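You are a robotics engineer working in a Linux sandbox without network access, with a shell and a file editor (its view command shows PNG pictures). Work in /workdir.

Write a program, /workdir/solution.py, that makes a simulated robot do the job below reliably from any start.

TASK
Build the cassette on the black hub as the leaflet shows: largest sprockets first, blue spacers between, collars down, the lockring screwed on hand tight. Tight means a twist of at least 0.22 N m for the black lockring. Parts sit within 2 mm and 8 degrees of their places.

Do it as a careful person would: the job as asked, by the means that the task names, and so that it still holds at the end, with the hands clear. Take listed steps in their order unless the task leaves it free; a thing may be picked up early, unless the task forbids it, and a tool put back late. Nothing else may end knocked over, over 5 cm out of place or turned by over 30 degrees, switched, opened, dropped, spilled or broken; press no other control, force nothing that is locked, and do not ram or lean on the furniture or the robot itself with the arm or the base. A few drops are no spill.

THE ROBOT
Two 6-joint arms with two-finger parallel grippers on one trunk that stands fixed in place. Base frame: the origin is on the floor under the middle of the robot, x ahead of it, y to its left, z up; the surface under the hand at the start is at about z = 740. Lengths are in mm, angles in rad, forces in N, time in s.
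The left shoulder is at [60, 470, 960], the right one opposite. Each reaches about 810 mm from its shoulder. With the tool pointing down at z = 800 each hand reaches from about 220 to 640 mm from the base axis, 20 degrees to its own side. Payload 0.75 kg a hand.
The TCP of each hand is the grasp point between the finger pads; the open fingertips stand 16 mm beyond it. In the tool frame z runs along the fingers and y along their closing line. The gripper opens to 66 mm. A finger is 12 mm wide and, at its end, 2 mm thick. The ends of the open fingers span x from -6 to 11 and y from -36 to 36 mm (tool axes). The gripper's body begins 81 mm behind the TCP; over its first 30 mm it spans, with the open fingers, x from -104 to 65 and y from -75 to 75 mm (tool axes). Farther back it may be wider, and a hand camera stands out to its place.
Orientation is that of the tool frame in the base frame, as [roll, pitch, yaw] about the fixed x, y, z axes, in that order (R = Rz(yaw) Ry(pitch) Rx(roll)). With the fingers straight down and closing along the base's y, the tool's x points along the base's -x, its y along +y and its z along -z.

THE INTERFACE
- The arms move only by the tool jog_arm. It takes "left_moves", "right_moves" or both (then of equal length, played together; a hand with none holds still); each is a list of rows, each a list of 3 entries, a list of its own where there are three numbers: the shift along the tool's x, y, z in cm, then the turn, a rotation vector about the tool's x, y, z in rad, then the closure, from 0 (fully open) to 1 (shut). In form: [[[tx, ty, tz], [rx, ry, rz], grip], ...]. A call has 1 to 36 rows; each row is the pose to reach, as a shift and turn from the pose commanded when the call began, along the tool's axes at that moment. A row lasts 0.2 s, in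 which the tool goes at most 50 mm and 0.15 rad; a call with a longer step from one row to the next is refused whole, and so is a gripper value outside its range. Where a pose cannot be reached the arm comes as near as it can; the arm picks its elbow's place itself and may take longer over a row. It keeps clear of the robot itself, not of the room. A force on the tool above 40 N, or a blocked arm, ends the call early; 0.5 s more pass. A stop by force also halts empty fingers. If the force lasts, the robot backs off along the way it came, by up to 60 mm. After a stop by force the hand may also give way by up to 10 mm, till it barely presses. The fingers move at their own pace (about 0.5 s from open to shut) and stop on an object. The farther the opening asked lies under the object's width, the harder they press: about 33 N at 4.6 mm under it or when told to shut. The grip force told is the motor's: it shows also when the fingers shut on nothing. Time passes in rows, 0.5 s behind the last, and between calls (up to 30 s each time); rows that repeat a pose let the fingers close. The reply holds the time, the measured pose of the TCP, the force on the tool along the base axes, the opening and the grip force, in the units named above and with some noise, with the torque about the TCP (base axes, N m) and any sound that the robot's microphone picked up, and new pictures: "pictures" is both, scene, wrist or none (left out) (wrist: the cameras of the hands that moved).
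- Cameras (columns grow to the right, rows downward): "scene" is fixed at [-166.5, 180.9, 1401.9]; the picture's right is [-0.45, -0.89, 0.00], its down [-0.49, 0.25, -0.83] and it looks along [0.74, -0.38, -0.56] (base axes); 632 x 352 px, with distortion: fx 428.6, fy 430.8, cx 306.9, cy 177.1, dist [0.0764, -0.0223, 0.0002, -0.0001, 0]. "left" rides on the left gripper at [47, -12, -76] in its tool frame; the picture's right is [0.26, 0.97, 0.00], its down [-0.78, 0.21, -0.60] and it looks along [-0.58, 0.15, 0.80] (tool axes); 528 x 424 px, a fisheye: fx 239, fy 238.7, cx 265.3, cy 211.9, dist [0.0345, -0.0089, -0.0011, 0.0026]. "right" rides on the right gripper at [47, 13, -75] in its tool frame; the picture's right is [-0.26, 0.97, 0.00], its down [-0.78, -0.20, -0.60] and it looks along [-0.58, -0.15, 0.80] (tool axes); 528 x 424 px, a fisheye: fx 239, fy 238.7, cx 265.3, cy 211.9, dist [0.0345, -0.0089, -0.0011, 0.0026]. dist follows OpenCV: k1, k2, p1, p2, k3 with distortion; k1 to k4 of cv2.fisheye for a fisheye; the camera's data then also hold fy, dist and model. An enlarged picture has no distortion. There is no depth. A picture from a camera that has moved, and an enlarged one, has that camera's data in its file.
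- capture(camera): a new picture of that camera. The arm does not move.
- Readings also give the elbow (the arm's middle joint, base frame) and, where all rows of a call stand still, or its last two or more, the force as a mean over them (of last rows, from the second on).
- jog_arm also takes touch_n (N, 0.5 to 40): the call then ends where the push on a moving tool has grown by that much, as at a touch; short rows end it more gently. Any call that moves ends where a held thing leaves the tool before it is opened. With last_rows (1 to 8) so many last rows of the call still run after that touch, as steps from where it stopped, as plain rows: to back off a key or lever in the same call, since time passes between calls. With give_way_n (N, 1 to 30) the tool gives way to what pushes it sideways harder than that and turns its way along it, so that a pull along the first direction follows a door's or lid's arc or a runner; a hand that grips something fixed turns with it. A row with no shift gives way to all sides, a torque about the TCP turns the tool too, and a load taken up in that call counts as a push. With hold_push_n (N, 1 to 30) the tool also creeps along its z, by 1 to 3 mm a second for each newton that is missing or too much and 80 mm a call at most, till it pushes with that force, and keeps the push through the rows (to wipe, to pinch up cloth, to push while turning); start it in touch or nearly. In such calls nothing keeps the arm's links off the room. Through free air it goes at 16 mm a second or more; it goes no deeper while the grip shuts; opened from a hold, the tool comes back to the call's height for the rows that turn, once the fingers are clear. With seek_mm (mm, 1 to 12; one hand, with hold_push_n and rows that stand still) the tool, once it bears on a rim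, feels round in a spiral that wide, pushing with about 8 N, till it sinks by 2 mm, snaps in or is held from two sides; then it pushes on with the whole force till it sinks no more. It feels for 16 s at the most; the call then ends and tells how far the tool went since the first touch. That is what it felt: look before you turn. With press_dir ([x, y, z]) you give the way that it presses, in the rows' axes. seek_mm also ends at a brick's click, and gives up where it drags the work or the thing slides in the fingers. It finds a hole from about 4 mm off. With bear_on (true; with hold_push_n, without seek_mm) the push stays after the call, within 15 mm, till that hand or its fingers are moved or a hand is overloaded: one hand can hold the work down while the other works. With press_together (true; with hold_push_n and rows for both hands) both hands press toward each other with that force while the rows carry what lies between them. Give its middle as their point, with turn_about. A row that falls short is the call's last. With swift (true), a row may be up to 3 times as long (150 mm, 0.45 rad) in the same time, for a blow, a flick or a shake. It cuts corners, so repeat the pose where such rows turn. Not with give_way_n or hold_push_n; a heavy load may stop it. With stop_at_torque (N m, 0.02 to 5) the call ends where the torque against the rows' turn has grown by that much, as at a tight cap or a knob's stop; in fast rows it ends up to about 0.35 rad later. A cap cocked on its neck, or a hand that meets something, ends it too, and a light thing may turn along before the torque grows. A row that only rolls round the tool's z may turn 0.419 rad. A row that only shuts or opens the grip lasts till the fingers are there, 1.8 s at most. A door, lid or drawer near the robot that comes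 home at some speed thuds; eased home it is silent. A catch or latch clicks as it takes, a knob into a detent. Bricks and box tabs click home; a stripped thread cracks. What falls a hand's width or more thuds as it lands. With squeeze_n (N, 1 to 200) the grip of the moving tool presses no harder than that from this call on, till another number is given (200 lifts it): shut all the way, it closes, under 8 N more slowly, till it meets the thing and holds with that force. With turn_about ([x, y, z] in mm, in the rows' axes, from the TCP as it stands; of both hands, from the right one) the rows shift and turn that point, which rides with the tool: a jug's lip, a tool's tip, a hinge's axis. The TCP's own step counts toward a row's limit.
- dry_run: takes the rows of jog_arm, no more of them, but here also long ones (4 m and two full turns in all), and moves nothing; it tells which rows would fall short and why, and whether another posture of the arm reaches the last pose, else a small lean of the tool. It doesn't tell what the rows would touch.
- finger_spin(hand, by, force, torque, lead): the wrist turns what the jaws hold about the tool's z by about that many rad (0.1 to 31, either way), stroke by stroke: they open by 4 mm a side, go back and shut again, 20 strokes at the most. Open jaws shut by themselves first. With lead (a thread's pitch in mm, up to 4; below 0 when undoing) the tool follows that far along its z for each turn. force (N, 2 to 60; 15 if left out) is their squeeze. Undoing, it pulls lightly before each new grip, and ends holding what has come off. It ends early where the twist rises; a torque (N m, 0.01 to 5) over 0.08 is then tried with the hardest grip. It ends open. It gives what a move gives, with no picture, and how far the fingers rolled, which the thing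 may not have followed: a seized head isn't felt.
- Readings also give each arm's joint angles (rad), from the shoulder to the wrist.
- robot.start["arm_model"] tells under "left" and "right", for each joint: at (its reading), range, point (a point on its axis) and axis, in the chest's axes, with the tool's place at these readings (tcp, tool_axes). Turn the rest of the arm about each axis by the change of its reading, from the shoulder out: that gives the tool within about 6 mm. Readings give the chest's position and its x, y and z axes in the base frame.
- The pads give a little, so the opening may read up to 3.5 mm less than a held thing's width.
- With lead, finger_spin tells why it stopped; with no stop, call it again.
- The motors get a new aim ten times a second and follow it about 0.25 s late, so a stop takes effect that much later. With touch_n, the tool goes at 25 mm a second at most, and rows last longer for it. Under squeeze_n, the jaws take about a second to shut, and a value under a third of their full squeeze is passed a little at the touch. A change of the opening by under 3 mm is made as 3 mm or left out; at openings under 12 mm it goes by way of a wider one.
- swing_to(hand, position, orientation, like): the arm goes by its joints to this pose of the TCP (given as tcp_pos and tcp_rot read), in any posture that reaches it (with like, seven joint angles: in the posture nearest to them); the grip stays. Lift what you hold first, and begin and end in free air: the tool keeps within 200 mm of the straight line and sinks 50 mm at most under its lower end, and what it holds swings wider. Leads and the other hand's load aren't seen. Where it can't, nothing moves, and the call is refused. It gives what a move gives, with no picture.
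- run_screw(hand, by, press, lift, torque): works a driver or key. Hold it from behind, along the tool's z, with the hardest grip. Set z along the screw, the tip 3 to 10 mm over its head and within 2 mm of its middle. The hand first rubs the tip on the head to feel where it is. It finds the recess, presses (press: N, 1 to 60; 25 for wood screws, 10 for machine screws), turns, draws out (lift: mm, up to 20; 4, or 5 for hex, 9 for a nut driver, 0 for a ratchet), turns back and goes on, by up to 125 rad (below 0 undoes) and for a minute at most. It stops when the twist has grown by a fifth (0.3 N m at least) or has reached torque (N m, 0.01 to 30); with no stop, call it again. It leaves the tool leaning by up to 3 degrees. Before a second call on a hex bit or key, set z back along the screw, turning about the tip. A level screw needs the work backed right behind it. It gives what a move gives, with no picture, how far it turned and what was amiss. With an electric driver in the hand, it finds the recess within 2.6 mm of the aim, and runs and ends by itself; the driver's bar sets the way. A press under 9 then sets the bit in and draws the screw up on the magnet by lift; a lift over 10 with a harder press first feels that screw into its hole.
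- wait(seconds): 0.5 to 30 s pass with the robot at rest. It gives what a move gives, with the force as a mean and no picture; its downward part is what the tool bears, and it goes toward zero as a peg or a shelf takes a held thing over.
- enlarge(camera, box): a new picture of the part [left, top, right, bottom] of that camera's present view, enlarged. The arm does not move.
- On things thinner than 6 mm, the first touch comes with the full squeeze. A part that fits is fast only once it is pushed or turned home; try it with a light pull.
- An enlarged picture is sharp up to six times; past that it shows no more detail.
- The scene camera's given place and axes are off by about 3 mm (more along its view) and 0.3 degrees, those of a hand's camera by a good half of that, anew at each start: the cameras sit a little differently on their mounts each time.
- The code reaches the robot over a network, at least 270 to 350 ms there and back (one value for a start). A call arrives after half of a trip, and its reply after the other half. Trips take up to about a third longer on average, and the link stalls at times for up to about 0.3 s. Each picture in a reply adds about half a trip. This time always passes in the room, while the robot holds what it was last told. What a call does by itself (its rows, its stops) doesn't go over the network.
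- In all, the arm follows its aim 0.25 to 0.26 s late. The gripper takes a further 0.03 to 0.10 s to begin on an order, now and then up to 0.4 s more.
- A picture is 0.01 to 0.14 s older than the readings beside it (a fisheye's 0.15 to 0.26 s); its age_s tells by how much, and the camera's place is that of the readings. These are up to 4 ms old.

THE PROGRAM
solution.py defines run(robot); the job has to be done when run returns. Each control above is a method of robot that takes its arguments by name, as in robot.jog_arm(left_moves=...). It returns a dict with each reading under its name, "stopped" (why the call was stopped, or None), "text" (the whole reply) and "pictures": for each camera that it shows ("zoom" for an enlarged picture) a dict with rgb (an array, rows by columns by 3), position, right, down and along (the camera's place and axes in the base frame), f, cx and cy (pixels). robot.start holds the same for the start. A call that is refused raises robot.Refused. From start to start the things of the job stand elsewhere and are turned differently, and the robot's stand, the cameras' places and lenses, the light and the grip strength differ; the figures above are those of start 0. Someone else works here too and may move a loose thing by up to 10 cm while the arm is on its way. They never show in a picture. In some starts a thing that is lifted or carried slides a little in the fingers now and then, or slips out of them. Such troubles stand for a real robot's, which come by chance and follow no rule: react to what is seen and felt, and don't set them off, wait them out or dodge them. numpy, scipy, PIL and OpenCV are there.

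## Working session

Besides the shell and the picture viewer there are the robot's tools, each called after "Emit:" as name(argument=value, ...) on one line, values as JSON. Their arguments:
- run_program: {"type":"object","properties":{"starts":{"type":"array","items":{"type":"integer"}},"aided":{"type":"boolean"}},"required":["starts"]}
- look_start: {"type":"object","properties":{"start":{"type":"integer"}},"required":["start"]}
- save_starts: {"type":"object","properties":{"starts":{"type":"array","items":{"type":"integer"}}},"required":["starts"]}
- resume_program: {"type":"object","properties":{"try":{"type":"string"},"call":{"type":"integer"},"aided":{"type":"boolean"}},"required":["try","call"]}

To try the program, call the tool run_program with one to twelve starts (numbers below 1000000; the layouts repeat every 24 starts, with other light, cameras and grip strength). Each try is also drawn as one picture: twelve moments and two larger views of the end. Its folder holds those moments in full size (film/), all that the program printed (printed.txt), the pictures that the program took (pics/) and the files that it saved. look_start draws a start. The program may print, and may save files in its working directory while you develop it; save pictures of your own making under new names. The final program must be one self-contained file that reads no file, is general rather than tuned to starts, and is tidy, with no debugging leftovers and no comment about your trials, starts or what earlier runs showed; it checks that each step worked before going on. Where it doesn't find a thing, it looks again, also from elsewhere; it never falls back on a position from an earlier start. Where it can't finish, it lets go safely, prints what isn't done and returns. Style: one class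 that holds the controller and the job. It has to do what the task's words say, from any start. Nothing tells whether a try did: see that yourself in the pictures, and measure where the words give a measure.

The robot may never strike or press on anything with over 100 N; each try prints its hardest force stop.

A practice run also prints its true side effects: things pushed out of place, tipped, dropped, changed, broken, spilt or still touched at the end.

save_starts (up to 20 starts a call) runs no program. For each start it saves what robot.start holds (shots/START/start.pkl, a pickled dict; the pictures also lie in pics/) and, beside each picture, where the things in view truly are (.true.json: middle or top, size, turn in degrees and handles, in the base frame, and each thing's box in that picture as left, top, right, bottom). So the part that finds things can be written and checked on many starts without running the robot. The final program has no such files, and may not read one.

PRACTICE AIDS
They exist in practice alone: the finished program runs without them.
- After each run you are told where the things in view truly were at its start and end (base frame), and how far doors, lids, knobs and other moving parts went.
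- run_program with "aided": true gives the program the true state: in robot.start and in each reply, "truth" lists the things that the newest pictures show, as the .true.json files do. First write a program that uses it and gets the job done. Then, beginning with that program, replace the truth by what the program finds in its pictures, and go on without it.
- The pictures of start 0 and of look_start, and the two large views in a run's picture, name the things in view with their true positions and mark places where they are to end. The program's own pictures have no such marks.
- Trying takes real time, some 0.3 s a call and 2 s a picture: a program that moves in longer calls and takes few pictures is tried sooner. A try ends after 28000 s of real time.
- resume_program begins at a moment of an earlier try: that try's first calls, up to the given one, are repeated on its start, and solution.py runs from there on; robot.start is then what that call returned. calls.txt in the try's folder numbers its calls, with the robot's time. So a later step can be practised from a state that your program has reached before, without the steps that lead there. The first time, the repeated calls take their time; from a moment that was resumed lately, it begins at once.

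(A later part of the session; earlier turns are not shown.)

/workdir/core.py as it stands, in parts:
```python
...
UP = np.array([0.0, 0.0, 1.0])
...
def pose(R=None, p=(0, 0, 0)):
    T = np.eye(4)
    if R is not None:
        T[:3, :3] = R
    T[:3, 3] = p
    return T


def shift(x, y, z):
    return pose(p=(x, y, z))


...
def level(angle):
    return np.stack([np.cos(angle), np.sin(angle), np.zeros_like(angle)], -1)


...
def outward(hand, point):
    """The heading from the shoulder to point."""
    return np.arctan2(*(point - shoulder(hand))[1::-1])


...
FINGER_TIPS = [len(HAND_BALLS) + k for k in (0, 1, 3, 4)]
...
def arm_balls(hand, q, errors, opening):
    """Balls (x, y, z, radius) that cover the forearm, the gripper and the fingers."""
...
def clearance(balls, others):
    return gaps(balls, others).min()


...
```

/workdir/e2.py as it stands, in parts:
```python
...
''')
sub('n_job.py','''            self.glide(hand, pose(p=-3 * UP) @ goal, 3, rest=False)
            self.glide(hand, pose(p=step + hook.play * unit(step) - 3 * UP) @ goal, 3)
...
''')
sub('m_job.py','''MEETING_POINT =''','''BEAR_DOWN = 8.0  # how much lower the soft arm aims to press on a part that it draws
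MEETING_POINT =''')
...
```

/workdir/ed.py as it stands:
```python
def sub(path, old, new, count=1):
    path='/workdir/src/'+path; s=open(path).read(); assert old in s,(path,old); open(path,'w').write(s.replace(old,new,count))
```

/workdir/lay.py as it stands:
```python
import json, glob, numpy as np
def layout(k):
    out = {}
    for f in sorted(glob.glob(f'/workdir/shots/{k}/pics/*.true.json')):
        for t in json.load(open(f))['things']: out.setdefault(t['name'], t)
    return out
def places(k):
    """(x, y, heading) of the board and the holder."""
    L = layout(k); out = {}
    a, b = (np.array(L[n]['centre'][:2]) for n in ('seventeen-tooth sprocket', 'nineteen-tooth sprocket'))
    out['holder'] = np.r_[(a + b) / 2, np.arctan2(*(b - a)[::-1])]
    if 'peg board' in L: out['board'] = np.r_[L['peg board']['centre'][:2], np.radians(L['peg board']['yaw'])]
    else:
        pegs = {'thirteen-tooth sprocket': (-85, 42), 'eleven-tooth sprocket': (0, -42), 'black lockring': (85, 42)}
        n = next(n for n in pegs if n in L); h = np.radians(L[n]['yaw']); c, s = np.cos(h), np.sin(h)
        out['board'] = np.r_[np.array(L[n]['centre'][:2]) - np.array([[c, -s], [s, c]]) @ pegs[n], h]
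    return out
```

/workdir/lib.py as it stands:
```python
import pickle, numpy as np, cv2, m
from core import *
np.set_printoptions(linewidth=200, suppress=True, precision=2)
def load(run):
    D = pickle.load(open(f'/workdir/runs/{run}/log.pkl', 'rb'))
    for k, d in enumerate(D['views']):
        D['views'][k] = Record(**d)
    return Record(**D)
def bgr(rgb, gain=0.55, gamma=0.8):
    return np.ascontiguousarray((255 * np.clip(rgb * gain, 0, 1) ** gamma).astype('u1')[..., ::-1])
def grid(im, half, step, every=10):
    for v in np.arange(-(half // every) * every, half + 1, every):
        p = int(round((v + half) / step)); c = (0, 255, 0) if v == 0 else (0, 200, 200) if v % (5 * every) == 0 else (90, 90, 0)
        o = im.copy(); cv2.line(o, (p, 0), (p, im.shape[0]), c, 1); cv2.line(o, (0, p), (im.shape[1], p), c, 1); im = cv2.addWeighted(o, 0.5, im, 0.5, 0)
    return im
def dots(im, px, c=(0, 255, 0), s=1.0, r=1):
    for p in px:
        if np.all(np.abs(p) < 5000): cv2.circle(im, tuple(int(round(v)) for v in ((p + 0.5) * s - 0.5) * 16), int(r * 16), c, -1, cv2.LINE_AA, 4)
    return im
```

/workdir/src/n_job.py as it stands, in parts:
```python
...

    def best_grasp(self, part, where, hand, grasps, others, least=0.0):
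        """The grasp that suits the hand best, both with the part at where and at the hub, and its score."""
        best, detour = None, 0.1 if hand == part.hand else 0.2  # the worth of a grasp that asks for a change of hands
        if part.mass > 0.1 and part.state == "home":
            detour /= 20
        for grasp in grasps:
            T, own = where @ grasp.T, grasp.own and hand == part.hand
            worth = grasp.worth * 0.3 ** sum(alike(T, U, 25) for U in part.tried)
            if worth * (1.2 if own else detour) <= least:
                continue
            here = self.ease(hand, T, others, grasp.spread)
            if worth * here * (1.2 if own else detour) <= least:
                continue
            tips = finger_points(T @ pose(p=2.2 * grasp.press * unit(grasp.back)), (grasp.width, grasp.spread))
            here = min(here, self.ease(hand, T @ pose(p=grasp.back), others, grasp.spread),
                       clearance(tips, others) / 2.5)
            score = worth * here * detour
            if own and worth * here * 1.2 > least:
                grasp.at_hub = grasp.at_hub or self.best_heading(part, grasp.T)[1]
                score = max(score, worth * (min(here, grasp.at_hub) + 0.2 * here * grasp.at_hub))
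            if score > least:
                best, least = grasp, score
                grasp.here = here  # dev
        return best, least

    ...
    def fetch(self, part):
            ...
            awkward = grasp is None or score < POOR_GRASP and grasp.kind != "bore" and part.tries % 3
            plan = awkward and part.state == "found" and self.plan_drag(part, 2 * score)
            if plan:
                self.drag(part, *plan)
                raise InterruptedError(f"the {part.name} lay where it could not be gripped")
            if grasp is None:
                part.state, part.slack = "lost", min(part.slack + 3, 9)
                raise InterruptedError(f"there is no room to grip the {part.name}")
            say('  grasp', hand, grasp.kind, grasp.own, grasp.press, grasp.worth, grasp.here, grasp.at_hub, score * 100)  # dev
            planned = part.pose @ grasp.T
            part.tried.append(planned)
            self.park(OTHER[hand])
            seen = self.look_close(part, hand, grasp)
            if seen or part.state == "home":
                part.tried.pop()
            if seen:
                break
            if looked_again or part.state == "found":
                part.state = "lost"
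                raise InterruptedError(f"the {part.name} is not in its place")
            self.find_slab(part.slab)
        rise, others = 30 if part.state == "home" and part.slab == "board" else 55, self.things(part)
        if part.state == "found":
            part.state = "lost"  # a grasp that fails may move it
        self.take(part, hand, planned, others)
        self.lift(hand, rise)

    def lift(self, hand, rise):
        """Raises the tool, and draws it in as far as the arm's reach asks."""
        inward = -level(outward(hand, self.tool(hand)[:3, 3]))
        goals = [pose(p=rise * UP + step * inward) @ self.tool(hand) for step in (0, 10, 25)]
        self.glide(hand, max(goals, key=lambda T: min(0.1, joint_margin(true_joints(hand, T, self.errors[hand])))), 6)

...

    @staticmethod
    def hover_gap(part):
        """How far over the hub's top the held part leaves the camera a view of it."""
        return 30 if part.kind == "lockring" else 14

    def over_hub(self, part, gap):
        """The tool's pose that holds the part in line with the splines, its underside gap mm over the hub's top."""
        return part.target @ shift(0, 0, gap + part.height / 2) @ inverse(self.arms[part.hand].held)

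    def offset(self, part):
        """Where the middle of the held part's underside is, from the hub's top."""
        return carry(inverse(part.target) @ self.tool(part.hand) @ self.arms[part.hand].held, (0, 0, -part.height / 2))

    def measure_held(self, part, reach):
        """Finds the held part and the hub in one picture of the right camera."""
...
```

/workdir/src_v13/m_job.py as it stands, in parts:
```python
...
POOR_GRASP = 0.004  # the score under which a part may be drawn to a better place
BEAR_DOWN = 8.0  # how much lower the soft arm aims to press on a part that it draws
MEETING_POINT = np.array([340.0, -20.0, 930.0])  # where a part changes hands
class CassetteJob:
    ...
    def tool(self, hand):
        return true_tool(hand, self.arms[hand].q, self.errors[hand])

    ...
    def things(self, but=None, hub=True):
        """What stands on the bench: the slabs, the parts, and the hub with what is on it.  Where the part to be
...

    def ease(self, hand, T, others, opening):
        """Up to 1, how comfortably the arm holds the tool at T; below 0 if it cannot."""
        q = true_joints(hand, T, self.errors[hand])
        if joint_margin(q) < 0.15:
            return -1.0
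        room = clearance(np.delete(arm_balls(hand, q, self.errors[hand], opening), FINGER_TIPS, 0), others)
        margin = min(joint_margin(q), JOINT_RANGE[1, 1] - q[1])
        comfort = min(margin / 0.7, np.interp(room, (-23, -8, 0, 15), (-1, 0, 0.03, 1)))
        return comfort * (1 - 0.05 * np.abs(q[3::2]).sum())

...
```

```bash
cd /workdir && python3 - <<'EOF'
from lib import *
D=load('049_start141')
for n,(name,k,r) in enumerate(D.log,1):
    if n>405 and name=='jog_arm' and 'squeeze_n' in k and k['right_moves'][0][2]==1: print(n,k['squeeze_n'],r['t'],r['right_opening'],r['right_gripper_force'],r['right_tcp_pos'],r['right_ft_force'])
EOF
python3 fake.py $(seq 0 23) > a.txt 2>&1; tail -3 a.txt
```

```text
406 200 839.9 37.8 32.4 [457.6, -424.9, 771.6] [-0.8, -0.3, 0.4]
434 20 886.7 37.8 19.9 [509.9, -100.4, 918.3] [7.2, 5.1, 5.7]
438 20 898.9 37.8 19.2 [509.6, -101.7, 916.4] [2.1, -0.3, 0.0]
443 20 911.8 37.8 19.0 [509.6, -101.9, 917.5] [-9.4, -5.9, -2.1]
448 20 924.1 37.8 17.9 [509.7, -101.9, 917.6] [-14.1, -10.0, -3.7]
452 20 936.0 37.8 19.1 [509.8, -102.5, 916.4] [-9.4, -7.1, -1.9]
456 20 947.8 37.8 19.3 [509.7, -102.8, 916.7] [1.3, 0.1, 0.6]
461 20 960.3 24.9 0.0 [509.1, -101.5, 921.2] [0.4, -0.4, 0.1]
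469 20 978.3 37.8 18.1 [509.8, -101.2, 915.5] [-9.3, -4.7, -0.5]
473 20 990.1 37.8 18.6 [509.7, -102.1, 916.4] [0.4, 0.7, -0.8]
477 20 1002.0 37.8 13.5 [509.8, -101.6, 915.9] [3.9, 3.6, 0.6]
482 20 1014.3 37.8 18.7 [509.6, -102.5, 915.8] [-8.7, -4.5, -1.2]
487 200 1027.2 37.2 32.8 [509.8, -102.2, 913.9] [-6.3, -3.9, -0.6]
519 200 1071.3 37.2 32.6 [509.6, -101.1, 914.7] [1.7, 0.7, 0.6]
   11-tooth sprocket  carry 395 grasp right rim True 0.0 1.0 0.81 0.77 89.75
   lockring           carry 456 grasp right rim True 0.0 1.0 0.86 0.77 90.48|ring margin 0.64|ring margin 0.83|ring margin 0.64
   rows 2244 cpu 6
```

```bash
cd /workdir && python3 - <<'EOF'
from ed import sub
sub('m_job.py','''    def ease(self, hand, T, others, opening):
        """Up to 1, how comfortably the arm holds the tool at T; below 0 if it cannot."""''','''    def ease(self, hand, T, others, opening, rise=0):
        """Up to 1, how comfortably the arm holds the tool at T, with room to rise so far; below 0 if it cannot."""''')
sub('m_job.py','''        room = clearance(np.delete(arm_balls(hand, q, self.errors[hand], opening), FINGER_TIPS, 0), others)
''','''        balls = np.delete(arm_balls(hand, q, self.errors[hand], opening), FINGER_TIPS, 0)
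        room = clearance(np.vstack([balls + (0, 0, z, 0) for z in range(0, rise + 1, 18)]), others)
''')
sub('n_job.py','''            here = self.ease(hand, T, others, grasp.spread)
''','''            here = self.ease(hand, T, others, grasp.spread, 0 if part.state == "held" else LIFT)
''')
sub('n_job.py','''part.slab == "board" else 55,''','''part.slab == "board" else LIFT,''')
sub('m_job.py','''BEAR_DOWN = 8.0''','''LIFT = 55  # how far a part is raised before it is carried off
BEAR_DOWN = 8.0''')
EOF
python3 build.py; python3 fake.py $(seq 0 23) > b.txt 2>&1; diff a.txt b.txt | grep -v "rows\|^---\|^[0-9]" | cut -c1-190 | head -90; grep -c FAIL a.txt b.txt
```

```text
<    first spacer       carry 399 grasp right rim True 0.0 1.0 0.81 0.77 89.32
>    first spacer       carry 344 grasp right rim True 0.0 1.0 0.81 0.77 89.3
<    13-tooth sprocket  carry 419 grasp right rim True 0.0 1.0 0.74 0.74 84.71
>    13-tooth sprocket  carry 896 grasp right rim True 0.0 1.0 0.48 0.76 55.34
<    first spacer       carry 400 grasp right rim True 0.0 1.0 0.82 0.77 89.53
>    first spacer       carry 343 grasp right rim True 0.0 1.0 0.78 0.77 88.87
<    13-tooth sprocket  carry 461 grasp right rim True 0.0 1.0 0.5 0.76 57.14
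>    13-tooth sprocket  carry 450 grasp right rim True 0.0 1.0 0.44 0.76 51.2
<    13-tooth sprocket  carry 382 grasp right rim True 0.0 1.0 0.74 0.76 85.17
>    13-tooth sprocket  carry 381 grasp right rim True 0.0 1.0 0.72 0.77 83.47
<    second spacer      carry 384 grasp right rim True 0.0 1.0 0.76 0.77 87.67
>    second spacer      carry 386 grasp right rim True 0.0 1.0 0.54 0.77 62.66
<    13-tooth sprocket  carry 363 grasp right rim True 0.0 1.0 0.71 0.74 81.47
>    13-tooth sprocket  carry 406 grasp right rim True 0.0 0.5 0.73 0.89 42.84
<    19-tooth sprocket  carry 1039 grasp right face True 0.0 1.0 0.41 None 8.17|meeting left face True 1.0 0.77 0.34 0.43 [ 64.46  11.25 101.79 -25.66  34.12 -61.27]
>    19-tooth sprocket  carry 511 grasp right face True 0.0 0.5 0.01 None 0.13|meeting left face True 1.0 0.69 0.34 0.42 [ 76.45  34.42  68.19 -44.12  82.44  24.25]
<    13-tooth sprocket  carry 374 grasp right rim True 0.0 1.0 0.78 0.76 87.89
>    13-tooth sprocket  carry 405 grasp right rim True 0.0 1.0 0.47 0.74 54.36
<    13-tooth sprocket  carry 429 grasp right rim True 0.0 1.0 0.66 0.76 75.94
>    13-tooth sprocket  carry 429 grasp right rim True 0.0 1.0 0.64 0.77 73.32
<    19-tooth sprocket  carry 2473 grasp right face True 0.0 1.0 0.37 None 7.47|meeting left face True 1.0 0.69 0.34 0.43 [ 38.64  25.57 123.63 127.13  66.41  78.54]
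>    19-tooth sprocket  carry 887 grasp left wall False 0.0 0.07 0.0 None 0.0|meeting right face True 1.0 0.93 None 0.2 [42.4  35.69 77.66 56.4  71.84 46.07]|meeting left face True 1.0 0.88 
<    13-tooth sprocket  carry 369 grasp right rim True 0.0 1.0 0.73 0.74 83.53
>    13-tooth sprocket  carry 405 grasp right rim True 0.0 1.0 0.64 0.74 73.55
<    13-tooth sprocket  carry 369 grasp right rim True 0.0 1.0 0.66 0.77 75.93
>    13-tooth sprocket  carry 410 grasp right rim True 0.0 0.5 0.75 0.86 44.06
a.txt:0
b.txt:0
```

```bash
cd /workdir && python3 - <<'EOF'
from ed import sub
sub('m_job.py','''    def ease(self, hand, T, others, opening, rise=0):
        """Up to 1, how comfortably the arm holds the tool at T, with room to rise so far; below 0 if it cannot."""''','''    def ease(self, hand, T, others, opening, shifts=((0, 0, 0),)):
        """Up to 1, how comfortably the arm holds the tool at T, so shifted; below 0 if it cannot."""''')
sub('m_job.py','''balls + (0, 0, z, 0) for z in range(0, rise + 1, 18)''','''balls + (*step, 0) for step in shifts''')
sub('m_job.py','''LIFT = 55  # how far a part is raised before it is carried off
''','')
sub('n_job.py','''            here = self.ease(hand, T, others, grasp.spread, 0 if part.state == "held" else LIFT)
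''','''            here = self.ease(hand, T, others, grasp.spread)
''')
sub('n_job.py','''            here = min(here, self.ease(hand, T @ pose(p=grasp.back), others, grasp.spread),
                       clearance(tips, others) / 2.5)
''','''            grasp.retreat, leaving = self.way_out(part, hand, T, others, grasp)
            here = min(here, leaving, self.ease(hand, T @ pose(p=grasp.back), others, grasp.spread),
                       clearance(tips, others) / 2.5)
''')
sub('n_job.py','''    def best_grasp(self, part,''','''    @staticmethod
    def rise(part):
        """How far the part is raised from where it is before it is carried off."""
        return 0 if part.state == "held" else 30 if part.state == "home" and part.slab == "board" else 55

    def way_out(self, part, hand, T, others, grasp):
        """How far the tool draws back as it raises the part, to pass the sprockets on the hub, and with what ease."""
        shares, options = np.linspace(0.25, 1, 4)[:, None], []
        for back in (0, 60) if grasp.kind == "face" else [0]:
            shifts = shares * (self.rise(part) * UP - back * T[:3, 2])
            options.append((back, (1 - back / 120) * self.ease(hand, T, others, grasp.width, shifts)))
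        return max(options, key=second)

    def best_grasp(self, part,''')
sub('n_job.py','''        rise, others = 30 if part.state == "home" and part.slab == "board" else LIFT, self.things(part)''','''        rise, others = self.rise(part), self.things(part)''')
sub('n_job.py','''        self.lift(hand, rise)

    def lift(self, hand, rise):
        """Raises the tool, and draws it in as far as the arm's reach asks."""
        inward = -level(outward(hand, self.tool(hand)[:3, 3]))
        goals = [pose(p=rise * UP + step * inward) @ self.tool(hand) for step in (0, 10, 25)]
''','''        self.lift(hand, rise, part.grasp.retreat)

    def lift(self, hand, rise, back=0):
        """Raises the tool while it goes back by so much, and draws it in as far as the arm's reach asks."""
        inward = -level(outward(hand, self.tool(hand)[:3, 3]))
        goals = [pose(p=rise * UP + step * inward) @ self.tool(hand) @ shift(0, 0, -back) for step in (0, 10, 25)]
''')
sub('n_job.py',"grasp.here, grasp.at_hub, score * 100)","grasp.here, grasp.at_hub, score * 100, 'back', grasp.retreat)")
EOF
python3 build.py; python3 fake.py $(seq 0 23) > b.txt 2>&1; sed -i 's/ back 0//g' b.txt; diff a.txt b.txt | grep -v "rows\|^---\|^[0-9]" | cut -c1-190 | head -90; grep -c FAIL a.txt b.txt; grep "rows" b.txt | awk '{s+=$4} END {print s}';  grep "rows" a.txt | awk '{s+=$4} END {print s}'
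```

```text
<    13-tooth sprocket  carry 419 grasp right rim True 0.0 1.0 0.74 0.74 84.71
>    13-tooth sprocket  carry 419 grasp right rim True 0.0 1.0 0.67 0.74 77.08
<    13-tooth sprocket  carry 362 grasp right rim True 0.0 1.0 0.24 0.74 27.87
>    13-tooth sprocket  carry 362 grasp right rim True 0.0 1.0 0.24 0.76 27.69
<    13-tooth sprocket  carry 461 grasp right rim True 0.0 1.0 0.5 0.76 57.14
>    13-tooth sprocket  carry 454 grasp right rim True 0.0 1.0 0.48 0.74 55.48
<    13-tooth sprocket  carry 363 grasp right rim True 0.0 1.0 0.71 0.74 81.47
>    13-tooth sprocket  carry 406 grasp right rim True 0.0 0.5 0.73 0.89 42.84
<    19-tooth sprocket  carry 1039 grasp right face True 0.0 1.0 0.41 None 8.17|meeting left face True 1.0 0.77 0.34 0.43 [ 64.46  11.25 101.79 -25.66  34.12 -61.27]
>    19-tooth sprocket  carry 1026 grasp right face True 0.0 1.0 0.2 None 4.08 back 60|meeting left face True 1.0 0.77 0.34 0.43 [ 64.46  11.25 101.79 -25.66  34.12 -61.27]
<    13-tooth sprocket  carry 374 grasp right rim True 0.0 1.0 0.78 0.76 87.89
>    13-tooth sprocket  carry 374 grasp right rim True 0.0 1.0 0.59 0.76 67.45
<    19-tooth sprocket  carry 2473 grasp right face True 0.0 1.0 0.37 None 7.47|meeting left face True 1.0 0.69 0.34 0.43 [ 38.64  25.57 123.63 127.13  66.41  78.54]
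>    19-tooth sprocket  carry 2452 grasp right face True 0.0 1.0 0.19 None 3.74 back 60|meeting left face True 1.0 0.69 0.34 0.43 [ 38.64  25.57 123.63 127.13  66.41  78.54]
<    first spacer       carry 371 grasp right rim True 0.0 1.0 0.62 0.77 71.13
>    first spacer       carry 401 grasp right rim True 0.0 1.0 0.6 0.77 69.54
<    13-tooth sprocket  carry 369 grasp right rim True 0.0 1.0 0.73 0.74 83.53
>    13-tooth sprocket  carry 370 grasp right rim True 0.0 1.0 0.71 0.76 82.16
<    13-tooth sprocket  carry 369 grasp right rim True 0.0 1.0 0.66 0.77 75.93
>    13-tooth sprocket  carry 369 grasp right rim True 0.0 1.0 0.4 0.77 45.66
a.txt:0
b.txt:0
231
180
```

```bash
cd /workdir && grep -B6 "back 60" b.txt | grep "layout\|back 60" | cut -c1-120; python3 build.py src/z_dev.py; awk 'length>120 && !/# dev$/' src/[a-y]_*.py
```

```text
== layout 10 [495.    70.    -1.28] [ 403.4 -262.    -1.4]
   19-tooth sprocket  carry 1026 grasp right face True 0.0 1.0 0.2 None 4.08 back 60|meeting left face True 1.0 0.77 0.3
== layout 15 [493.   70.5  -1.2] [ 397.   -309.     -0.96]
   19-tooth sprocket  carry 2452 grasp right face True 0.0 1.0 0.19 None 3.74 back 60|meeting left face True 1.0 0.69 0.
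```

Emit:
run_program(starts=[148,149,150,151,152,153,154,155,156,157,158,159])

```text
start 148: the program ran to its end; ended at 1085 s after 499 calls; force stops 0; side effects: none; picture: runs/051_start148/film.png
truly, at the start (base frame, mm): sprocket cluster middle [386.0, -45.0, 812.0], turned 54.0 degrees; blue spacer middle [422.0, -191.0, 763.0], turned -111.0 degrees; twenty-one-tooth sprocket middle [432.0, 22.0, 794.0], turned -36.0 degrees; blue spacer middle [361.0, -350.0, 763.0], turned -111.0 degrees; nineteen-tooth sprocket middle [362.0, -75.0, 790.0], turned -36.0 degrees; blue spacer middle [470.0, -301.0, 763.0], turned -111.0 degrees; seventeen-tooth sprocket middle [456.0, 54.0, 786.0], turned -36.0 degrees; fifteen-tooth sprocket middle [411.0, -11.0, 782.0], turned -126.0 degrees; thirteen-tooth sprocket middle [500.0, -221.0, 764.0], turned -111.0 degrees; eleven-tooth sprocket middle [392.0, -270.0, 764.0], turned -111.0 degrees; black lockring middle [439.0, -380.0, 757.0], turned -111.0 degrees; sprocket holder middle [411.0, -11.0, 759.0], turned -126.0 degrees; peg board middle [431.0, -285.0, 752.0], turned -111.0 degrees
truly, at the end (base frame, mm): sprocket cluster middle [510.0, -105.0, 868.0], turned -50.0 degrees; blue spacer middle [510.0, -105.0, 875.0], turned -160.0 degrees; twenty-one-tooth sprocket middle [510.0, -105.0, 877.0], turned -91.0 degrees; blue spacer middle [510.0, -105.0, 883.0], turned 23.0 degrees; nineteen-tooth sprocket middle [510.0, -106.0, 881.0], turned -50.0 degrees; blue spacer middle [510.0, -105.0, 879.0], turned -160.0 degrees; seventeen-tooth sprocket middle [510.0, -105.0, 885.0], turned -90.0 degrees; fifteen-tooth sprocket middle [510.0, -105.0, 888.0], turned -90.0 degrees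; thirteen-tooth sprocket middle [510.0, -105.0, 893.0], turned -130.0 degrees; eleven-tooth sprocket middle [510.0, -105.0, 897.0], turned -10.0 degrees; black lockring middle [510.0, -105.0, 899.0], turned -117.0 degrees; peg board middle [430.0, -286.0, 752.0], turned -111.0 degrees
Trouble: the fingers missed the lockring
The cassette is built and its lockring is tight.

start 149: the program ran to its end; ended at 1024 s after 475 calls; force stops 0; side effects: none; picture: runs/051_start149/film.png
truly, at the start (base frame, mm): sprocket cluster middle [403.0, 32.0, 812.0], turned 59.0 degrees; blue spacer middle [545.0, -228.0, 763.0], turned -70.0 degrees; twenty-one-tooth sprocket middle [443.0, 103.0, 794.0], turned -31.0 degrees; blue spacer middle [602.0, -388.0, 763.0], turned -70.0 degrees; nineteen-tooth sprocket middle [382.0, 0.0, 790.0], turned -31.0 degrees; blue spacer middle [652.0, -280.0, 763.0], turned -70.0 degrees; seventeen-tooth sprocket middle [465.0, 137.0, 786.0], turned -31.0 degrees; fifteen-tooth sprocket middle [425.0, 68.0, 782.0], turned -121.0 degrees; thirteen-tooth sprocket middle [624.0, -200.0, 764.0], turned -70.0 degrees; eleven-tooth sprocket middle [573.0, -308.0, 764.0], turned -70.0 degrees; black lockring middle [681.0, -360.0, 757.0], turned -70.0 degrees; sprocket holder middle [424.0, 67.0, 759.0], turned -121.0 degrees
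truly, at the end (base frame, mm): sprocket cluster middle [510.0, -105.0, 868.0], turned -49.0 degrees; blue spacer middle [510.0, -105.0, 875.0], turned -93.0 degrees; twenty-one-tooth sprocket middle [510.0, -105.0, 877.0], turned -91.0 degrees; blue spacer middle [510.0, -105.0, 883.0], turned 1.0 degrees; nineteen-tooth sprocket middle [510.0, -105.0, 881.0], turned -50.0 degrees; blue spacer middle [510.0, -105.0, 879.0], turned -50.0 degrees; seventeen-tooth sprocket middle [510.0, -105.0, 886.0], turned -50.0 degrees; fifteen-tooth sprocket middle [510.0, -105.0, 889.0], turned -50.0 degrees; thirteen-tooth sprocket middle [510.0, -105.0, 893.0], turned -50.0 degrees; eleven-tooth sprocket middle [510.0, -105.0, 897.0], turned -50.0 degrees; black lockring middle [510.0, -105.0, 899.0], turned -66.0 degrees
The cassette is built and its lockring is tight.

start 150: the program ran to its end; ended at 1189 s after 545 calls; force stops 0; side effects: none; picture: runs/051_start150/film.png
truly, at the start (base frame, mm): sprocket cluster middle [396.0, -36.0, 812.0], turned 71.0 degrees; blue spacer middle [476.0, -223.0, 763.0], turned -74.0 degrees; twenty-one-tooth sprocket middle [421.0, 41.0, 794.0], turned -19.0 degrees; blue spacer middle [523.0, -386.0, 763.0], turned -74.0 degrees; nineteen-tooth sprocket middle [382.0, -72.0, 790.0], turned -19.0 degrees; blue spacer middle [580.0, -282.0, 763.0], turned -74.0 degrees; seventeen-tooth sprocket middle [435.0, 79.0, 786.0], turned -19.0 degrees; fifteen-tooth sprocket middle [410.0, 3.0, 782.0], turned -109.0 degrees; thirteen-tooth sprocket middle [557.0, -200.0, 764.0], turned -74.0 degrees; eleven-tooth sprocket middle [499.0, -305.0, 764.0], turned -74.0 degrees; black lockring middle [603.0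, -364.0, 757.0], turned -74.0 degrees; sprocket holder middle [410.0, 3.0, 759.0], turned -109.0 degrees; peg board middle [540.0, -293.0, 752.0], turned -74.0 degrees
truly, at the end (base frame, mm): sprocket cluster middle [510.0, -105.0, 868.0], turned -50.0 degrees; blue spacer middle [510.0, -105.0, 875.0], turned -140.0 degrees; twenty-one-tooth sprocket middle [510.0, -105.0, 877.0], turned -50.0 degrees; blue spacer middle [510.0, -105.0, 883.0], turned 11.0 degrees; nineteen-tooth sprocket middle [510.0, -105.0, 881.0], turned -89.0 degrees; blue spacer middle [510.0, -105.0, 879.0], turned -101.0 degrees; seventeen-tooth sprocket middle [510.0, -105.0, 885.0], turned -90.0 degrees; fifteen-tooth sprocket middle [510.0, -105.0, 888.0], turned -90.0 degrees; thirteen-tooth sprocket middle [510.0, -105.0, 893.0], turned -130.0 degrees; eleven-tooth sprocket middle [510.0, -105.0, 897.0], turned -10.0 degrees; black lockring middle [510.0, -105.0, 899.0], turned 168.0 degrees; peg board middle [540.0, -293.0, 752.0], turned -74.0 degrees
Trouble: the 21-tooth sprocket left the fingers
Trouble: stopped in row 2 (right hand): the held thing left the tool; the commanded pose is now the measured one
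The cassette is built and its lockring is tight.

start 151: the program ran to its end; ended at 1114 s after 548 calls; force stops 0; side effects: none; picture: runs/051_start151/film.png
truly, at the start (base frame, mm): sprocket cluster middle [495.0, 50.0, 812.0], turned 78.0 degrees; blue spacer middle [465.0, -273.0, 763.0], turned -86.0 degrees; twenty-one-tooth sprocket middle [511.0, 130.0, 794.0], turned -12.0 degrees; blue spacer middle [476.0, -443.0, 763.0], turned -86.0 degrees; nineteen-tooth sprocket middle [485.0, 13.0, 790.0], turned -12.0 degrees; blue spacer middle [554.0, -352.0, 763.0], turned -86.0 degrees; seventeen-tooth sprocket middle [520.0, 169.0, 786.0], turned -12.0 degrees; fifteen-tooth sprocket middle [504.0, 91.0, 782.0], turned -102.0 degrees; thirteen-tooth sprocket middle [549.0, -268.0, 764.0], turned -86.0 degrees; eleven-tooth sprocket middle [470.0, -358.0, 764.0], turned -86.0 degrees; black lockring middle [560.0, -437.0, 757.0], turned -86.0 degrees; tall red riser middle [460.0, 690.0, 750.0], turned -90.0 degrees; black freehub body middle [500.0, 615.0, 760.0], turned -90.0 degrees; white arm cup middle [465.0, 777.0, 750.0], turned -90.0 degrees; short silver riser middle [580.0, 690.0, 745.0], turned -90.0 degrees; bar extension middle [564.0, 865.0, 782.0], turned -90.0 degrees
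truly, at the end (base frame, mm): sprocket cluster middle [510.0, -105.0, 868.0], turned -90.0 degrees; blue spacer middle [510.0, -105.0, 875.0], turned -130.0 degrees; twenty-one-tooth sprocket middle [510.0, -105.0, 877.0], turned -50.0 degrees; blue spacer middle [510.0, -105.0, 883.0], turned 29.0 degrees; nineteen-tooth sprocket middle [510.0, -105.0, 881.0], turned -91.0 degrees; blue spacer middle [510.0, -105.0, 879.0], turned -100.0 degrees; seventeen-tooth sprocket middle [510.0, -105.0, 886.0], turned -51.0 degrees; fifteen-tooth sprocket middle [510.0, -105.0, 889.0], turned -90.0 degrees; thirteen-tooth sprocket middle [510.0, -105.0, 893.0], turned -90.0 degrees; eleven-tooth sprocket middle [510.0, -105.0, 897.0], turned -129.0 degrees; black lockring middle [510.0, -105.0, 899.0], turned -56.0 degrees; peg board middle [512.0, -355.0, 752.0], turned -86.0 degrees
The cassette is built and its lockring is tight.

start 152: the program ran to its end; ended at 1047 s after 512 calls; force stops 0; side effects: none; picture: runs/051_start152/film.png
truly, at the start (base frame, mm): sprocket cluster middle [486.0, 50.0, 812.0], turned 96.0 degrees; blue spacer middle [455.0, -238.0, 763.0], turned -92.0 degrees; twenty-one-tooth sprocket middle [475.0, 130.0, 794.0], turned 6.0 degrees; blue spacer middle [449.0, -408.0, 763.0], turned -92.0 degrees; nineteen-tooth sprocket middle [488.0, 11.0, 790.0], turned 6.0 degrees; blue spacer middle [536.0, -326.0, 763.0], turned -92.0 degrees; seventeen-tooth sprocket middle [472.0, 170.0, 786.0], turned 6.0 degrees; fifteen-tooth sprocket middle [481.0, 91.0, 782.0], turned -84.0 degrees; thirteen-tooth sprocket middle [539.0, -241.0, 764.0], turned -92.0 degrees; eleven-tooth sprocket middle [452.0, -323.0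, 764.0], turned -92.0 degrees; black lockring middle [533.0, -411.0, 757.0], turned -92.0 degrees; sprocket holder middle [481.0, 90.0, 759.0], turned -84.0 degrees; peg board middle [494.0, -324.0, 752.0], turned -92.0 degrees
truly, at the end (base frame, mm): sprocket cluster middle [510.0, -105.0, 868.0], turned -90.0 degrees; blue spacer middle [510.0, -105.0, 875.0], turned -150.0 degrees; twenty-one-tooth sprocket middle [510.0, -105.0, 877.0], turned -90.0 degrees; blue spacer middle [510.0, -105.0, 883.0], turned 40.0 degrees; nineteen-tooth sprocket middle [510.0, -105.0, 881.0], turned -90.0 degrees; blue spacer middle [510.0, -105.0, 879.0], turned -110.0 degrees; seventeen-tooth sprocket middle [510.0, -105.0, 885.0], turned -92.0 degrees; fifteen-tooth sprocket middle [510.0, -105.0, 888.0], turned -92.0 degrees; thirteen-tooth sprocket middle [510.0, -105.0, 892.0], turned -92.0 degrees; eleven-tooth sprocket middle [510.0, -105.0, 897.0], turned -172.0 degrees; black lockring middle [510.0, -105.0, 899.0], turned 125.0 degrees; peg board middle [494.0, -325.0, 752.0], turned -92.0 degrees
The cassette is built and its lockring is tight.

start 153: the program ran to its end; ended at 1061 s after 507 calls; force stops 0; side effects: none; picture: runs/051_start153/film.png
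truly, at the start (base frame, mm): sprocket cluster middle [476.0, 48.0, 812.0], turned 111.0 degrees; blue spacer middle [331.0, -116.0, 763.0], turned -76.0 degrees; twenty-one-tooth sprocket middle [445.0, 123.0, 794.0], turned 21.0 degrees; blue spacer middle [372.0, -281.0, 763.0], turned -76.0 degrees; nineteen-tooth sprocket middle [488.0, 11.0, 790.0], turned 21.0 degrees; blue spacer middle [433.0, -178.0, 763.0], turned -76.0 degrees; seventeen-tooth sprocket middle [431.0, 161.0, 786.0], turned 21.0 degrees; fifteen-tooth sprocket middle [461.0, 87.0, 782.0], turned -69.0 degrees; thirteen-tooth sprocket middle [412.0, -96.0, 764.0], turned -76.0 degrees; eleven-tooth sprocket middle [351.0, -198.0, 764.0], turned -76.0 degrees; black lockring middle [453.0, -261.0, 757.0], turned -76.0 degrees; peg board middle [392.0, -188.0, 752.0], turned -76.0 degrees; sprocket holder middle [461.0, 87.0, 759.0], turned -69.0 degrees; yellow scrap tray middle [620.0, 290.0, 755.0], turned -90.0 degrees
truly, at the end (base frame, mm): sprocket cluster middle [510.0, -105.0, 868.0], turned -90.0 degrees; blue spacer middle [510.0, -105.0, 875.0], turned -150.0 degrees; twenty-one-tooth sprocket middle [510.0, -105.0, 877.0], turned -50.0 degrees; blue spacer middle [510.0, -105.0, 883.0], turned -170.0 degrees; nineteen-tooth sprocket middle [510.0, -105.0, 881.0], turned -91.0 degrees; blue spacer middle [510.0, -105.0, 879.0], turned -120.0 degrees; seventeen-tooth sprocket middle [510.0, -105.0, 885.0], turned -50.0 degrees; fifteen-tooth sprocket middle [510.0, -105.0, 888.0], turned -50.0 degrees; thirteen-tooth sprocket middle [510.0, -105.0, 893.0], turned -50.0 degrees; eleven-tooth sprocket middle [510.0, -105.0, 897.0], turned -170.0 degrees; black lockring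 middle [510.0, -105.0, 899.0], turned -127.0 degrees; peg board middle [392.0, -188.0, 752.0], turned -76.0 degrees
The cassette is built and its lockring is tight.

start 154: the program ran to its end; ended at 1100 s after 497 calls; force stops 0; side effects: none; picture: runs/051_start154/film.png
truly, at the start (base frame, mm): sprocket cluster middle [509.0, 31.0, 812.0], turned 124.0 degrees; blue spacer middle [348.0, -185.0, 763.0], turned -80.0 degrees; twenty-one-tooth sprocket middle [483.0, 108.0, 794.0], turned 17.0 degrees; blue spacer middle [376.0, -353.0, 763.0], turned -80.0 degrees; nineteen-tooth sprocket middle [518.0, -7.0, 790.0], turned 17.0 degrees; blue spacer middle [445.0, -255.0, 763.0], turned -80.0 degrees; seventeen-tooth sprocket middle [472.0, 147.0, 786.0], turned 17.0 degrees; fifteen-tooth sprocket middle [495.0, 70.0, 782.0], turned 14.0 degrees; thirteen-tooth sprocket middle [430.0, -171.0, 764.0], turned -80.0 degrees; eleven-tooth sprocket middle [362.0, -269.0, 764.0], turned -80.0 degrees; black lockring middle [459.0, -339.0, 757.0], turned -80.0 degrees; tall red riser middle [460.0, 690.0, 750.0], turned -90.0 degrees; peg board middle [403.0, -262.0, 752.0], turned -80.0 degrees; black freehub body middle [500.0, 615.0, 760.0], turned -90.0 degrees; white arm cup middle [465.0, 777.0, 750.0], turned -90.0 degrees; new ratchet ring middle [470.0, 550.0, 744.0], turned -90.0 degrees
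truly, at the end (base frame, mm): sprocket cluster middle [510.0, -105.0, 868.0], turned -90.0 degrees; blue spacer middle [510.0, -105.0, 875.0], turned 0.0 degrees; twenty-one-tooth sprocket middle [510.0, -105.0, 877.0], turned -90.0 degrees; nineteen-tooth sprocket middle [510.0, -105.0, 881.0], turned -10.0 degrees; blue spacer middle [510.0, -105.0, 879.0], turned 1.0 degrees; seventeen-tooth sprocket middle [510.0, -105.0, 885.0], turned -90.0 degrees; fifteen-tooth sprocket middle [510.0, -105.0, 888.0], turned -90.0 degrees; thirteen-tooth sprocket middle [510.0, -105.0, 893.0], turned -49.0 degrees; eleven-tooth sprocket middle [510.0, -105.0, 897.0], turned -170.0 degrees; black lockring middle [510.0, -105.0, 899.0], turned -112.0 degrees; peg board middle [403.0, -262.0, 752.0], turned -80.0 degrees; new ratchet ring middle [470.0, 550.0, 744.0], turned -90.0 degrees; black freehub body middle [500.0, 615.0, 760.0], turned -90.0 degrees
The cassette is built and its lockring is tight.

start 155: the program ran to its end; ended at 1082 s after 522 calls; force stops 0; side effects: none; picture: runs/051_start155/film.png
truly, at the start (base frame, mm): sprocket cluster middle [489.0, 45.0, 812.0], turned 98.0 degrees; blue spacer middle [478.0, -219.0, 763.0], turned -106.0 degrees; twenty-one-tooth sprocket middle [476.0, 125.0, 794.0], turned 8.0 degrees; blue spacer middle [430.0, -382.0, 763.0], turned -106.0 degrees; nineteen-tooth sprocket middle [492.0, 6.0, 790.0], turned 8.0 degrees; blue spacer middle [535.0, -324.0, 763.0], turned -106.0 degrees; seventeen-tooth sprocket middle [471.0, 165.0, 786.0], turned 8.0 degrees; fifteen-tooth sprocket middle [483.0, 86.0, 782.0], turned -82.0 degrees; thirteen-tooth sprocket middle [558.0, -243.0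, 764.0], turned -106.0 degrees; eleven-tooth sprocket middle [454.0, -301.0, 764.0], turned -106.0 degrees; black lockring middle [511.0, -406.0, 757.0], turned -106.0 degrees; tall red riser middle [460.0, 690.0, 750.0], turned -90.0 degrees; black freehub body middle [500.0, 615.0, 760.0], turned -90.0 degrees; white arm cup middle [465.0, 777.0, 750.0], turned -90.0 degrees; new ratchet ring middle [470.0, 550.0, 744.0], turned -90.0 degrees; short silver riser middle [580.0, 690.0, 745.0], turned -90.0 degrees
truly, at the end (base frame, mm): sprocket cluster middle [510.0, -105.0, 868.0], turned -90.0 degrees; blue spacer middle [510.0, -106.0, 875.0], turned -110.0 degrees; twenty-one-tooth sprocket middle [510.0, -105.0, 877.0], turned -91.0 degrees; blue spacer middle [510.0, -105.0, 883.0], turned 20.0 degrees; nineteen-tooth sprocket middle [510.0, -105.0, 881.0], turned -90.0 degrees; blue spacer middle [510.0, -105.0, 879.0], turned -110.0 degrees; seventeen-tooth sprocket middle [510.0, -105.0, 885.0], turned -91.0 degrees; fifteen-tooth sprocket middle [510.0, -105.0, 888.0], turned -91.0 degrees; thirteen-tooth sprocket middle [510.0, -105.0, 892.0], turned -91.0 degrees; eleven-tooth sprocket middle [510.0, -105.0, 897.0], turned -12.0 degrees; black lockring middle [510.0, -105.0, 899.0], turned 14.0 degrees; peg board middle [494.0, -313.0, 752.0], turned -106.0 degrees; new ratchet ring middle [470.0, 550.0, 744.0], turned -90.0 degrees; black freehub body middle [500.0, 615.0, 760.0], turned -90.0 degrees
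The cassette is built and its lockring is tight.

start 156: the program ran to its end; ended at 1044 s after 488 calls; force stops 0; side effects: none; picture: runs/051_start156/film.png
truly, at the start (base frame, mm): sprocket cluster middle [424.0, 81.0, 812.0], turned 80.0 degrees; blue spacer middle [424.0, -206.0, 763.0], turned -103.0 degrees; twenty-one-tooth sprocket middle [436.0, 161.0, 794.0], turned -10.0 degrees; blue spacer middle [385.0, -371.0, 763.0], turned -103.0 degrees; nineteen-tooth sprocket middle [415.0, 43.0, 790.0], turned -10.0 degrees; blue spacer middle [486.0, -308.0, 763.0], turned -103.0 degrees; seventeen-tooth sprocket middle [444.0, 201.0, 786.0], turned -10.0 degrees; fifteen-tooth sprocket middle [431.0, 122.0, 782.0], turned -100.0 degrees; thirteen-tooth sprocket middle [506.0, -225.0, 764.0], turned -103.0 degrees; eleven-tooth sprocket middle [405.0, -288.0, 764.0], turned -103.0 degrees; black lockring middle [466.0, -391.0, 757.0], turned -103.0 degrees; sprocket holder middle [431.0, 122.0, 759.0], turned -100.0 degrees; peg board middle [445.0, -298.0, 752.0], turned -103.0 degrees; yellow scrap tray middle [620.0, 290.0, 755.0], turned -90.0 degrees
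truly, at the end (base frame, mm): sprocket cluster middle [510.0, -105.0, 868.0], turned -50.0 degrees; blue spacer middle [510.0, -106.0, 875.0], turned -150.0 degrees; twenty-one-tooth sprocket middle [510.0, -105.0, 877.0], turned -50.0 degrees; blue spacer middle [510.0, -105.0, 883.0], turned 31.0 degrees; nineteen-tooth sprocket middle [510.0, -105.0, 881.0], turned -89.0 degrees; blue spacer middle [510.0, -105.0, 879.0], turned -140.0 degrees; seventeen-tooth sprocket middle [510.0, -105.0, 885.0], turned -51.0 degrees; fifteen-tooth sprocket middle [510.0, -105.0, 888.0], turned -51.0 degrees; thirteen-tooth sprocket middle [510.0, -105.0, 892.0], turned -91.0 degrees; eleven-tooth sprocket middle [510.0, -105.0, 897.0], turned -12.0 degrees; black lockring middle [510.0, -105.0, 899.0], turned -2.0 degrees; peg board middle [445.0, -298.0, 752.0], turned -103.0 degrees; new ratchet ring middle [470.0, 550.0, 744.0], turned -90.0 degrees; black freehub body middle [500.0, 615.0, 760.0], turned -90.0 degrees
The cassette is built and its lockring is tight.

start 157: the program ran to its end; ended at 1163 s after 533 calls; force stops 0; side effects: none; picture: runs/051_start157/film.png
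truly, at the start (base frame, mm): sprocket cluster middle [466.0, 55.0, 812.0], turned 120.0 degrees; blue spacer middle [464.0, -246.0, 763.0], turned -75.0 degrees; twenty-one-tooth sprocket middle [424.0, 124.0, 794.0], turned 30.0 degrees; blue spacer middle [509.0, -410.0, 763.0], turned -75.0 degrees; nineteen-tooth sprocket middle [484.0, 21.0, 790.0], turned 30.0 degrees; blue spacer middle [567.0, -306.0, 763.0], turned -75.0 degrees; seventeen-tooth sprocket middle [404.0, 159.0, 786.0], turned 30.0 degrees; fifteen-tooth sprocket middle [445.0, 91.0, 782.0], turned -60.0 degrees; thirteen-tooth sprocket middle [545.0, -224.0, 764.0], turned -75.0 degrees; eleven-tooth sprocket middle [486.0, -328.0, 764.0], turned -75.0 degrees; black lockring middle [590.0, -388.0, 757.0], turned -75.0 degrees; sprocket holder middle [446.0, 91.0, 759.0], turned -60.0 degrees; peg board middle [527.0, -317.0, 752.0], turned -75.0 degrees; yellow scrap tray middle [620.0, 290.0, 755.0], turned -90.0 degrees
truly, at the end (base frame, mm): sprocket cluster middle [510.0, -105.0, 868.0], turned -50.0 degrees; blue spacer middle [510.0, -105.0, 875.0], turned -120.0 degrees; twenty-one-tooth sprocket middle [510.0, -105.0, 877.0], turned -50.0 degrees; blue spacer middle [510.0, -105.0, 883.0], turned -98.0 degrees; nineteen-tooth sprocket middle [510.0, -105.0, 881.0], turned 30.0 degrees; blue spacer middle [510.0, -105.0, 879.0], turned -101.0 degrees; seventeen-tooth sprocket middle [510.0, -105.0, 886.0], turned -90.0 degrees; fifteen-tooth sprocket middle [510.0, -105.0, 889.0], turned -130.0 degrees; thirteen-tooth sprocket middle [510.0, -106.0, 893.0], turned -90.0 degrees; eleven-tooth sprocket middle [510.0, -106.0, 897.0], turned -130.0 degrees; black lockring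 middle [510.0, -105.0, 899.0], turned -67.0 degrees; new ratchet ring middle [470.0, 550.0, 744.0], turned -90.0 degrees; peg board middle [526.0, -317.0, 752.0], turned -75.0 degrees; black freehub body middle [500.0, 615.0, 760.0], turned -90.0 degrees; ratchet spring middle [540.0, 550.0, 743.0], turned -90.0 degrees
Trouble: the 15-tooth sprocket left the fingers
Trouble: the fingers missed the lockring
Trouble: stopped in row 3 (right hand): the held thing left the tool; the commanded pose is now the measured one
The cassette is built and its lockring is tight.

start 158: the program ran to its end; ended at 1137 s after 555 calls; force stops 0; side effects: none; picture: runs/051_start158/film.png
truly, at the start (base frame, mm): sprocket cluster middle [446.0, 61.0, 812.0], turned 125.0 degrees; blue spacer middle [414.0, -275.0, 763.0], turned -64.0 degrees; twenty-one-tooth sprocket middle [397.0, 126.0, 794.0], turned 35.0 degrees; blue spacer middle [489.0, -427.0, 763.0], turned -64.0 degrees; nineteen-tooth sprocket middle [467.0, 28.0, 790.0], turned 35.0 degrees; blue spacer middle [527.0, -314.0, 763.0], turned -64.0 degrees; seventeen-tooth sprocket middle [374.0, 159.0, 786.0], turned 35.0 degrees; fifteen-tooth sprocket middle [421.0, 95.0, 782.0], turned -55.0 degrees; thirteen-tooth sprocket middle [490.0, -238.0, 764.0], turned -64.0 degrees; eleven-tooth sprocket middle [452.0, -351.0, 764.0], turned -64.0 degrees; black lockring middle [564.0, -391.0, 757.0], turned -64.0 degrees; sprocket holder middle [422.0, 94.0, 759.0], turned -55.0 degrees; peg board middle [489.0, -333.0, 752.0], turned -64.0 degrees; yellow scrap tray middle [620.0, 290.0, 755.0], turned -90.0 degrees
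truly, at the end (base frame, mm): sprocket cluster middle [510.0, -105.0, 868.0], turned -50.0 degrees; blue spacer middle [510.0, -105.0, 875.0], turned 39.0 degrees; twenty-one-tooth sprocket middle [510.0, -105.0, 877.0], turned -50.0 degrees; blue spacer middle [510.0, -105.0, 883.0], turned 51.0 degrees; nineteen-tooth sprocket middle [510.0, -105.0, 881.0], turned -10.0 degrees; blue spacer middle [510.0, -105.0, 879.0], turned 0.0 degrees; seventeen-tooth sprocket middle [510.0, -105.0, 885.0], turned -51.0 degrees; fifteen-tooth sprocket middle [510.0, -105.0, 888.0], turned -52.0 degrees; thirteen-tooth sprocket middle [510.0, -105.0, 892.0], turned -92.0 degrees; eleven-tooth sprocket middle [510.0, -105.0, 897.0], turned -132.0 degrees; black lockring middle [510.0, -105.0, 899.0], turned 69.0 degrees; peg board middle [489.0, -333.0, 752.0], turned -64.0 degrees; new ratchet ring middle [470.0, 550.0, 744.0], turned -90.0 degrees; black freehub body middle [500.0, 615.0, 760.0], turned -90.0 degrees; ratchet spring middle [540.0, 550.0, 743.0], turned -90.0 degrees
The cassette is built and its lockring is tight.

start 159: the program ran to its end; ended at 1169 s after 554 calls; force stops 0; side effects: none; picture: runs/051_start159/film.png
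truly, at the start (base frame, mm): sprocket cluster middle [510.0, 33.0, 812.0], turned 112.0 degrees; blue spacer middle [314.0, -264.0, 763.0], turned -55.0 degrees; twenty-one-tooth sprocket middle [478.0, 108.0, 794.0], turned 21.0 degrees; blue spacer middle [411.0, -403.0, 763.0], turned -55.0 degrees; nineteen-tooth sprocket middle [522.0, -4.0, 790.0], turned 21.0 degrees; blue spacer middle [431.0, -285.0, 763.0], turned -55.0 degrees; seventeen-tooth sprocket middle [464.0, 145.0, 786.0], turned 21.0 degrees; fifteen-tooth sprocket middle [494.0, 71.0, 782.0], turned 18.0 degrees; thirteen-tooth sprocket middle [382.0, -215.0, 764.0], turned -55.0 degrees; eleven-tooth sprocket middle [362.0, -333.0, 764.0], turned -55.0 degrees; black lockring middle [480.0, -355.0, 757.0], turned -55.0 degrees; sprocket holder middle [495.0, 71.0, 759.0], turned -69.0 degrees; peg board middle [397.0, -309.0, 752.0], turned -55.0 degrees
truly, at the end (base frame, mm): sprocket cluster middle [510.0, -105.0, 868.0], turned -90.0 degrees; blue spacer middle [511.0, -105.0, 875.0], turned -170.0 degrees; twenty-one-tooth sprocket middle [510.0, -105.0, 877.0], turned -50.0 degrees; blue spacer middle [510.0, -105.0, 883.0], turned -130.0 degrees; nineteen-tooth sprocket middle [510.0, -105.0, 881.0], turned -10.0 degrees; blue spacer middle [510.0, -105.0, 879.0], turned -120.0 degrees; seventeen-tooth sprocket middle [510.0, -105.0, 886.0], turned -50.0 degrees; fifteen-tooth sprocket middle [510.0, -105.0, 889.0], turned -90.0 degrees; thirteen-tooth sprocket middle [510.0, -105.0, 893.0], turned -130.0 degrees; eleven-tooth sprocket middle [510.0, -105.0, 897.0], turned 69.0 degrees; black lockring middle [510.0, -105.0, 899.0], turned -139.0 degrees; peg board middle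 [396.0, -309.0, 752.0], turned -55.0 degrees
The cassette is built and its lockring is tight.
```

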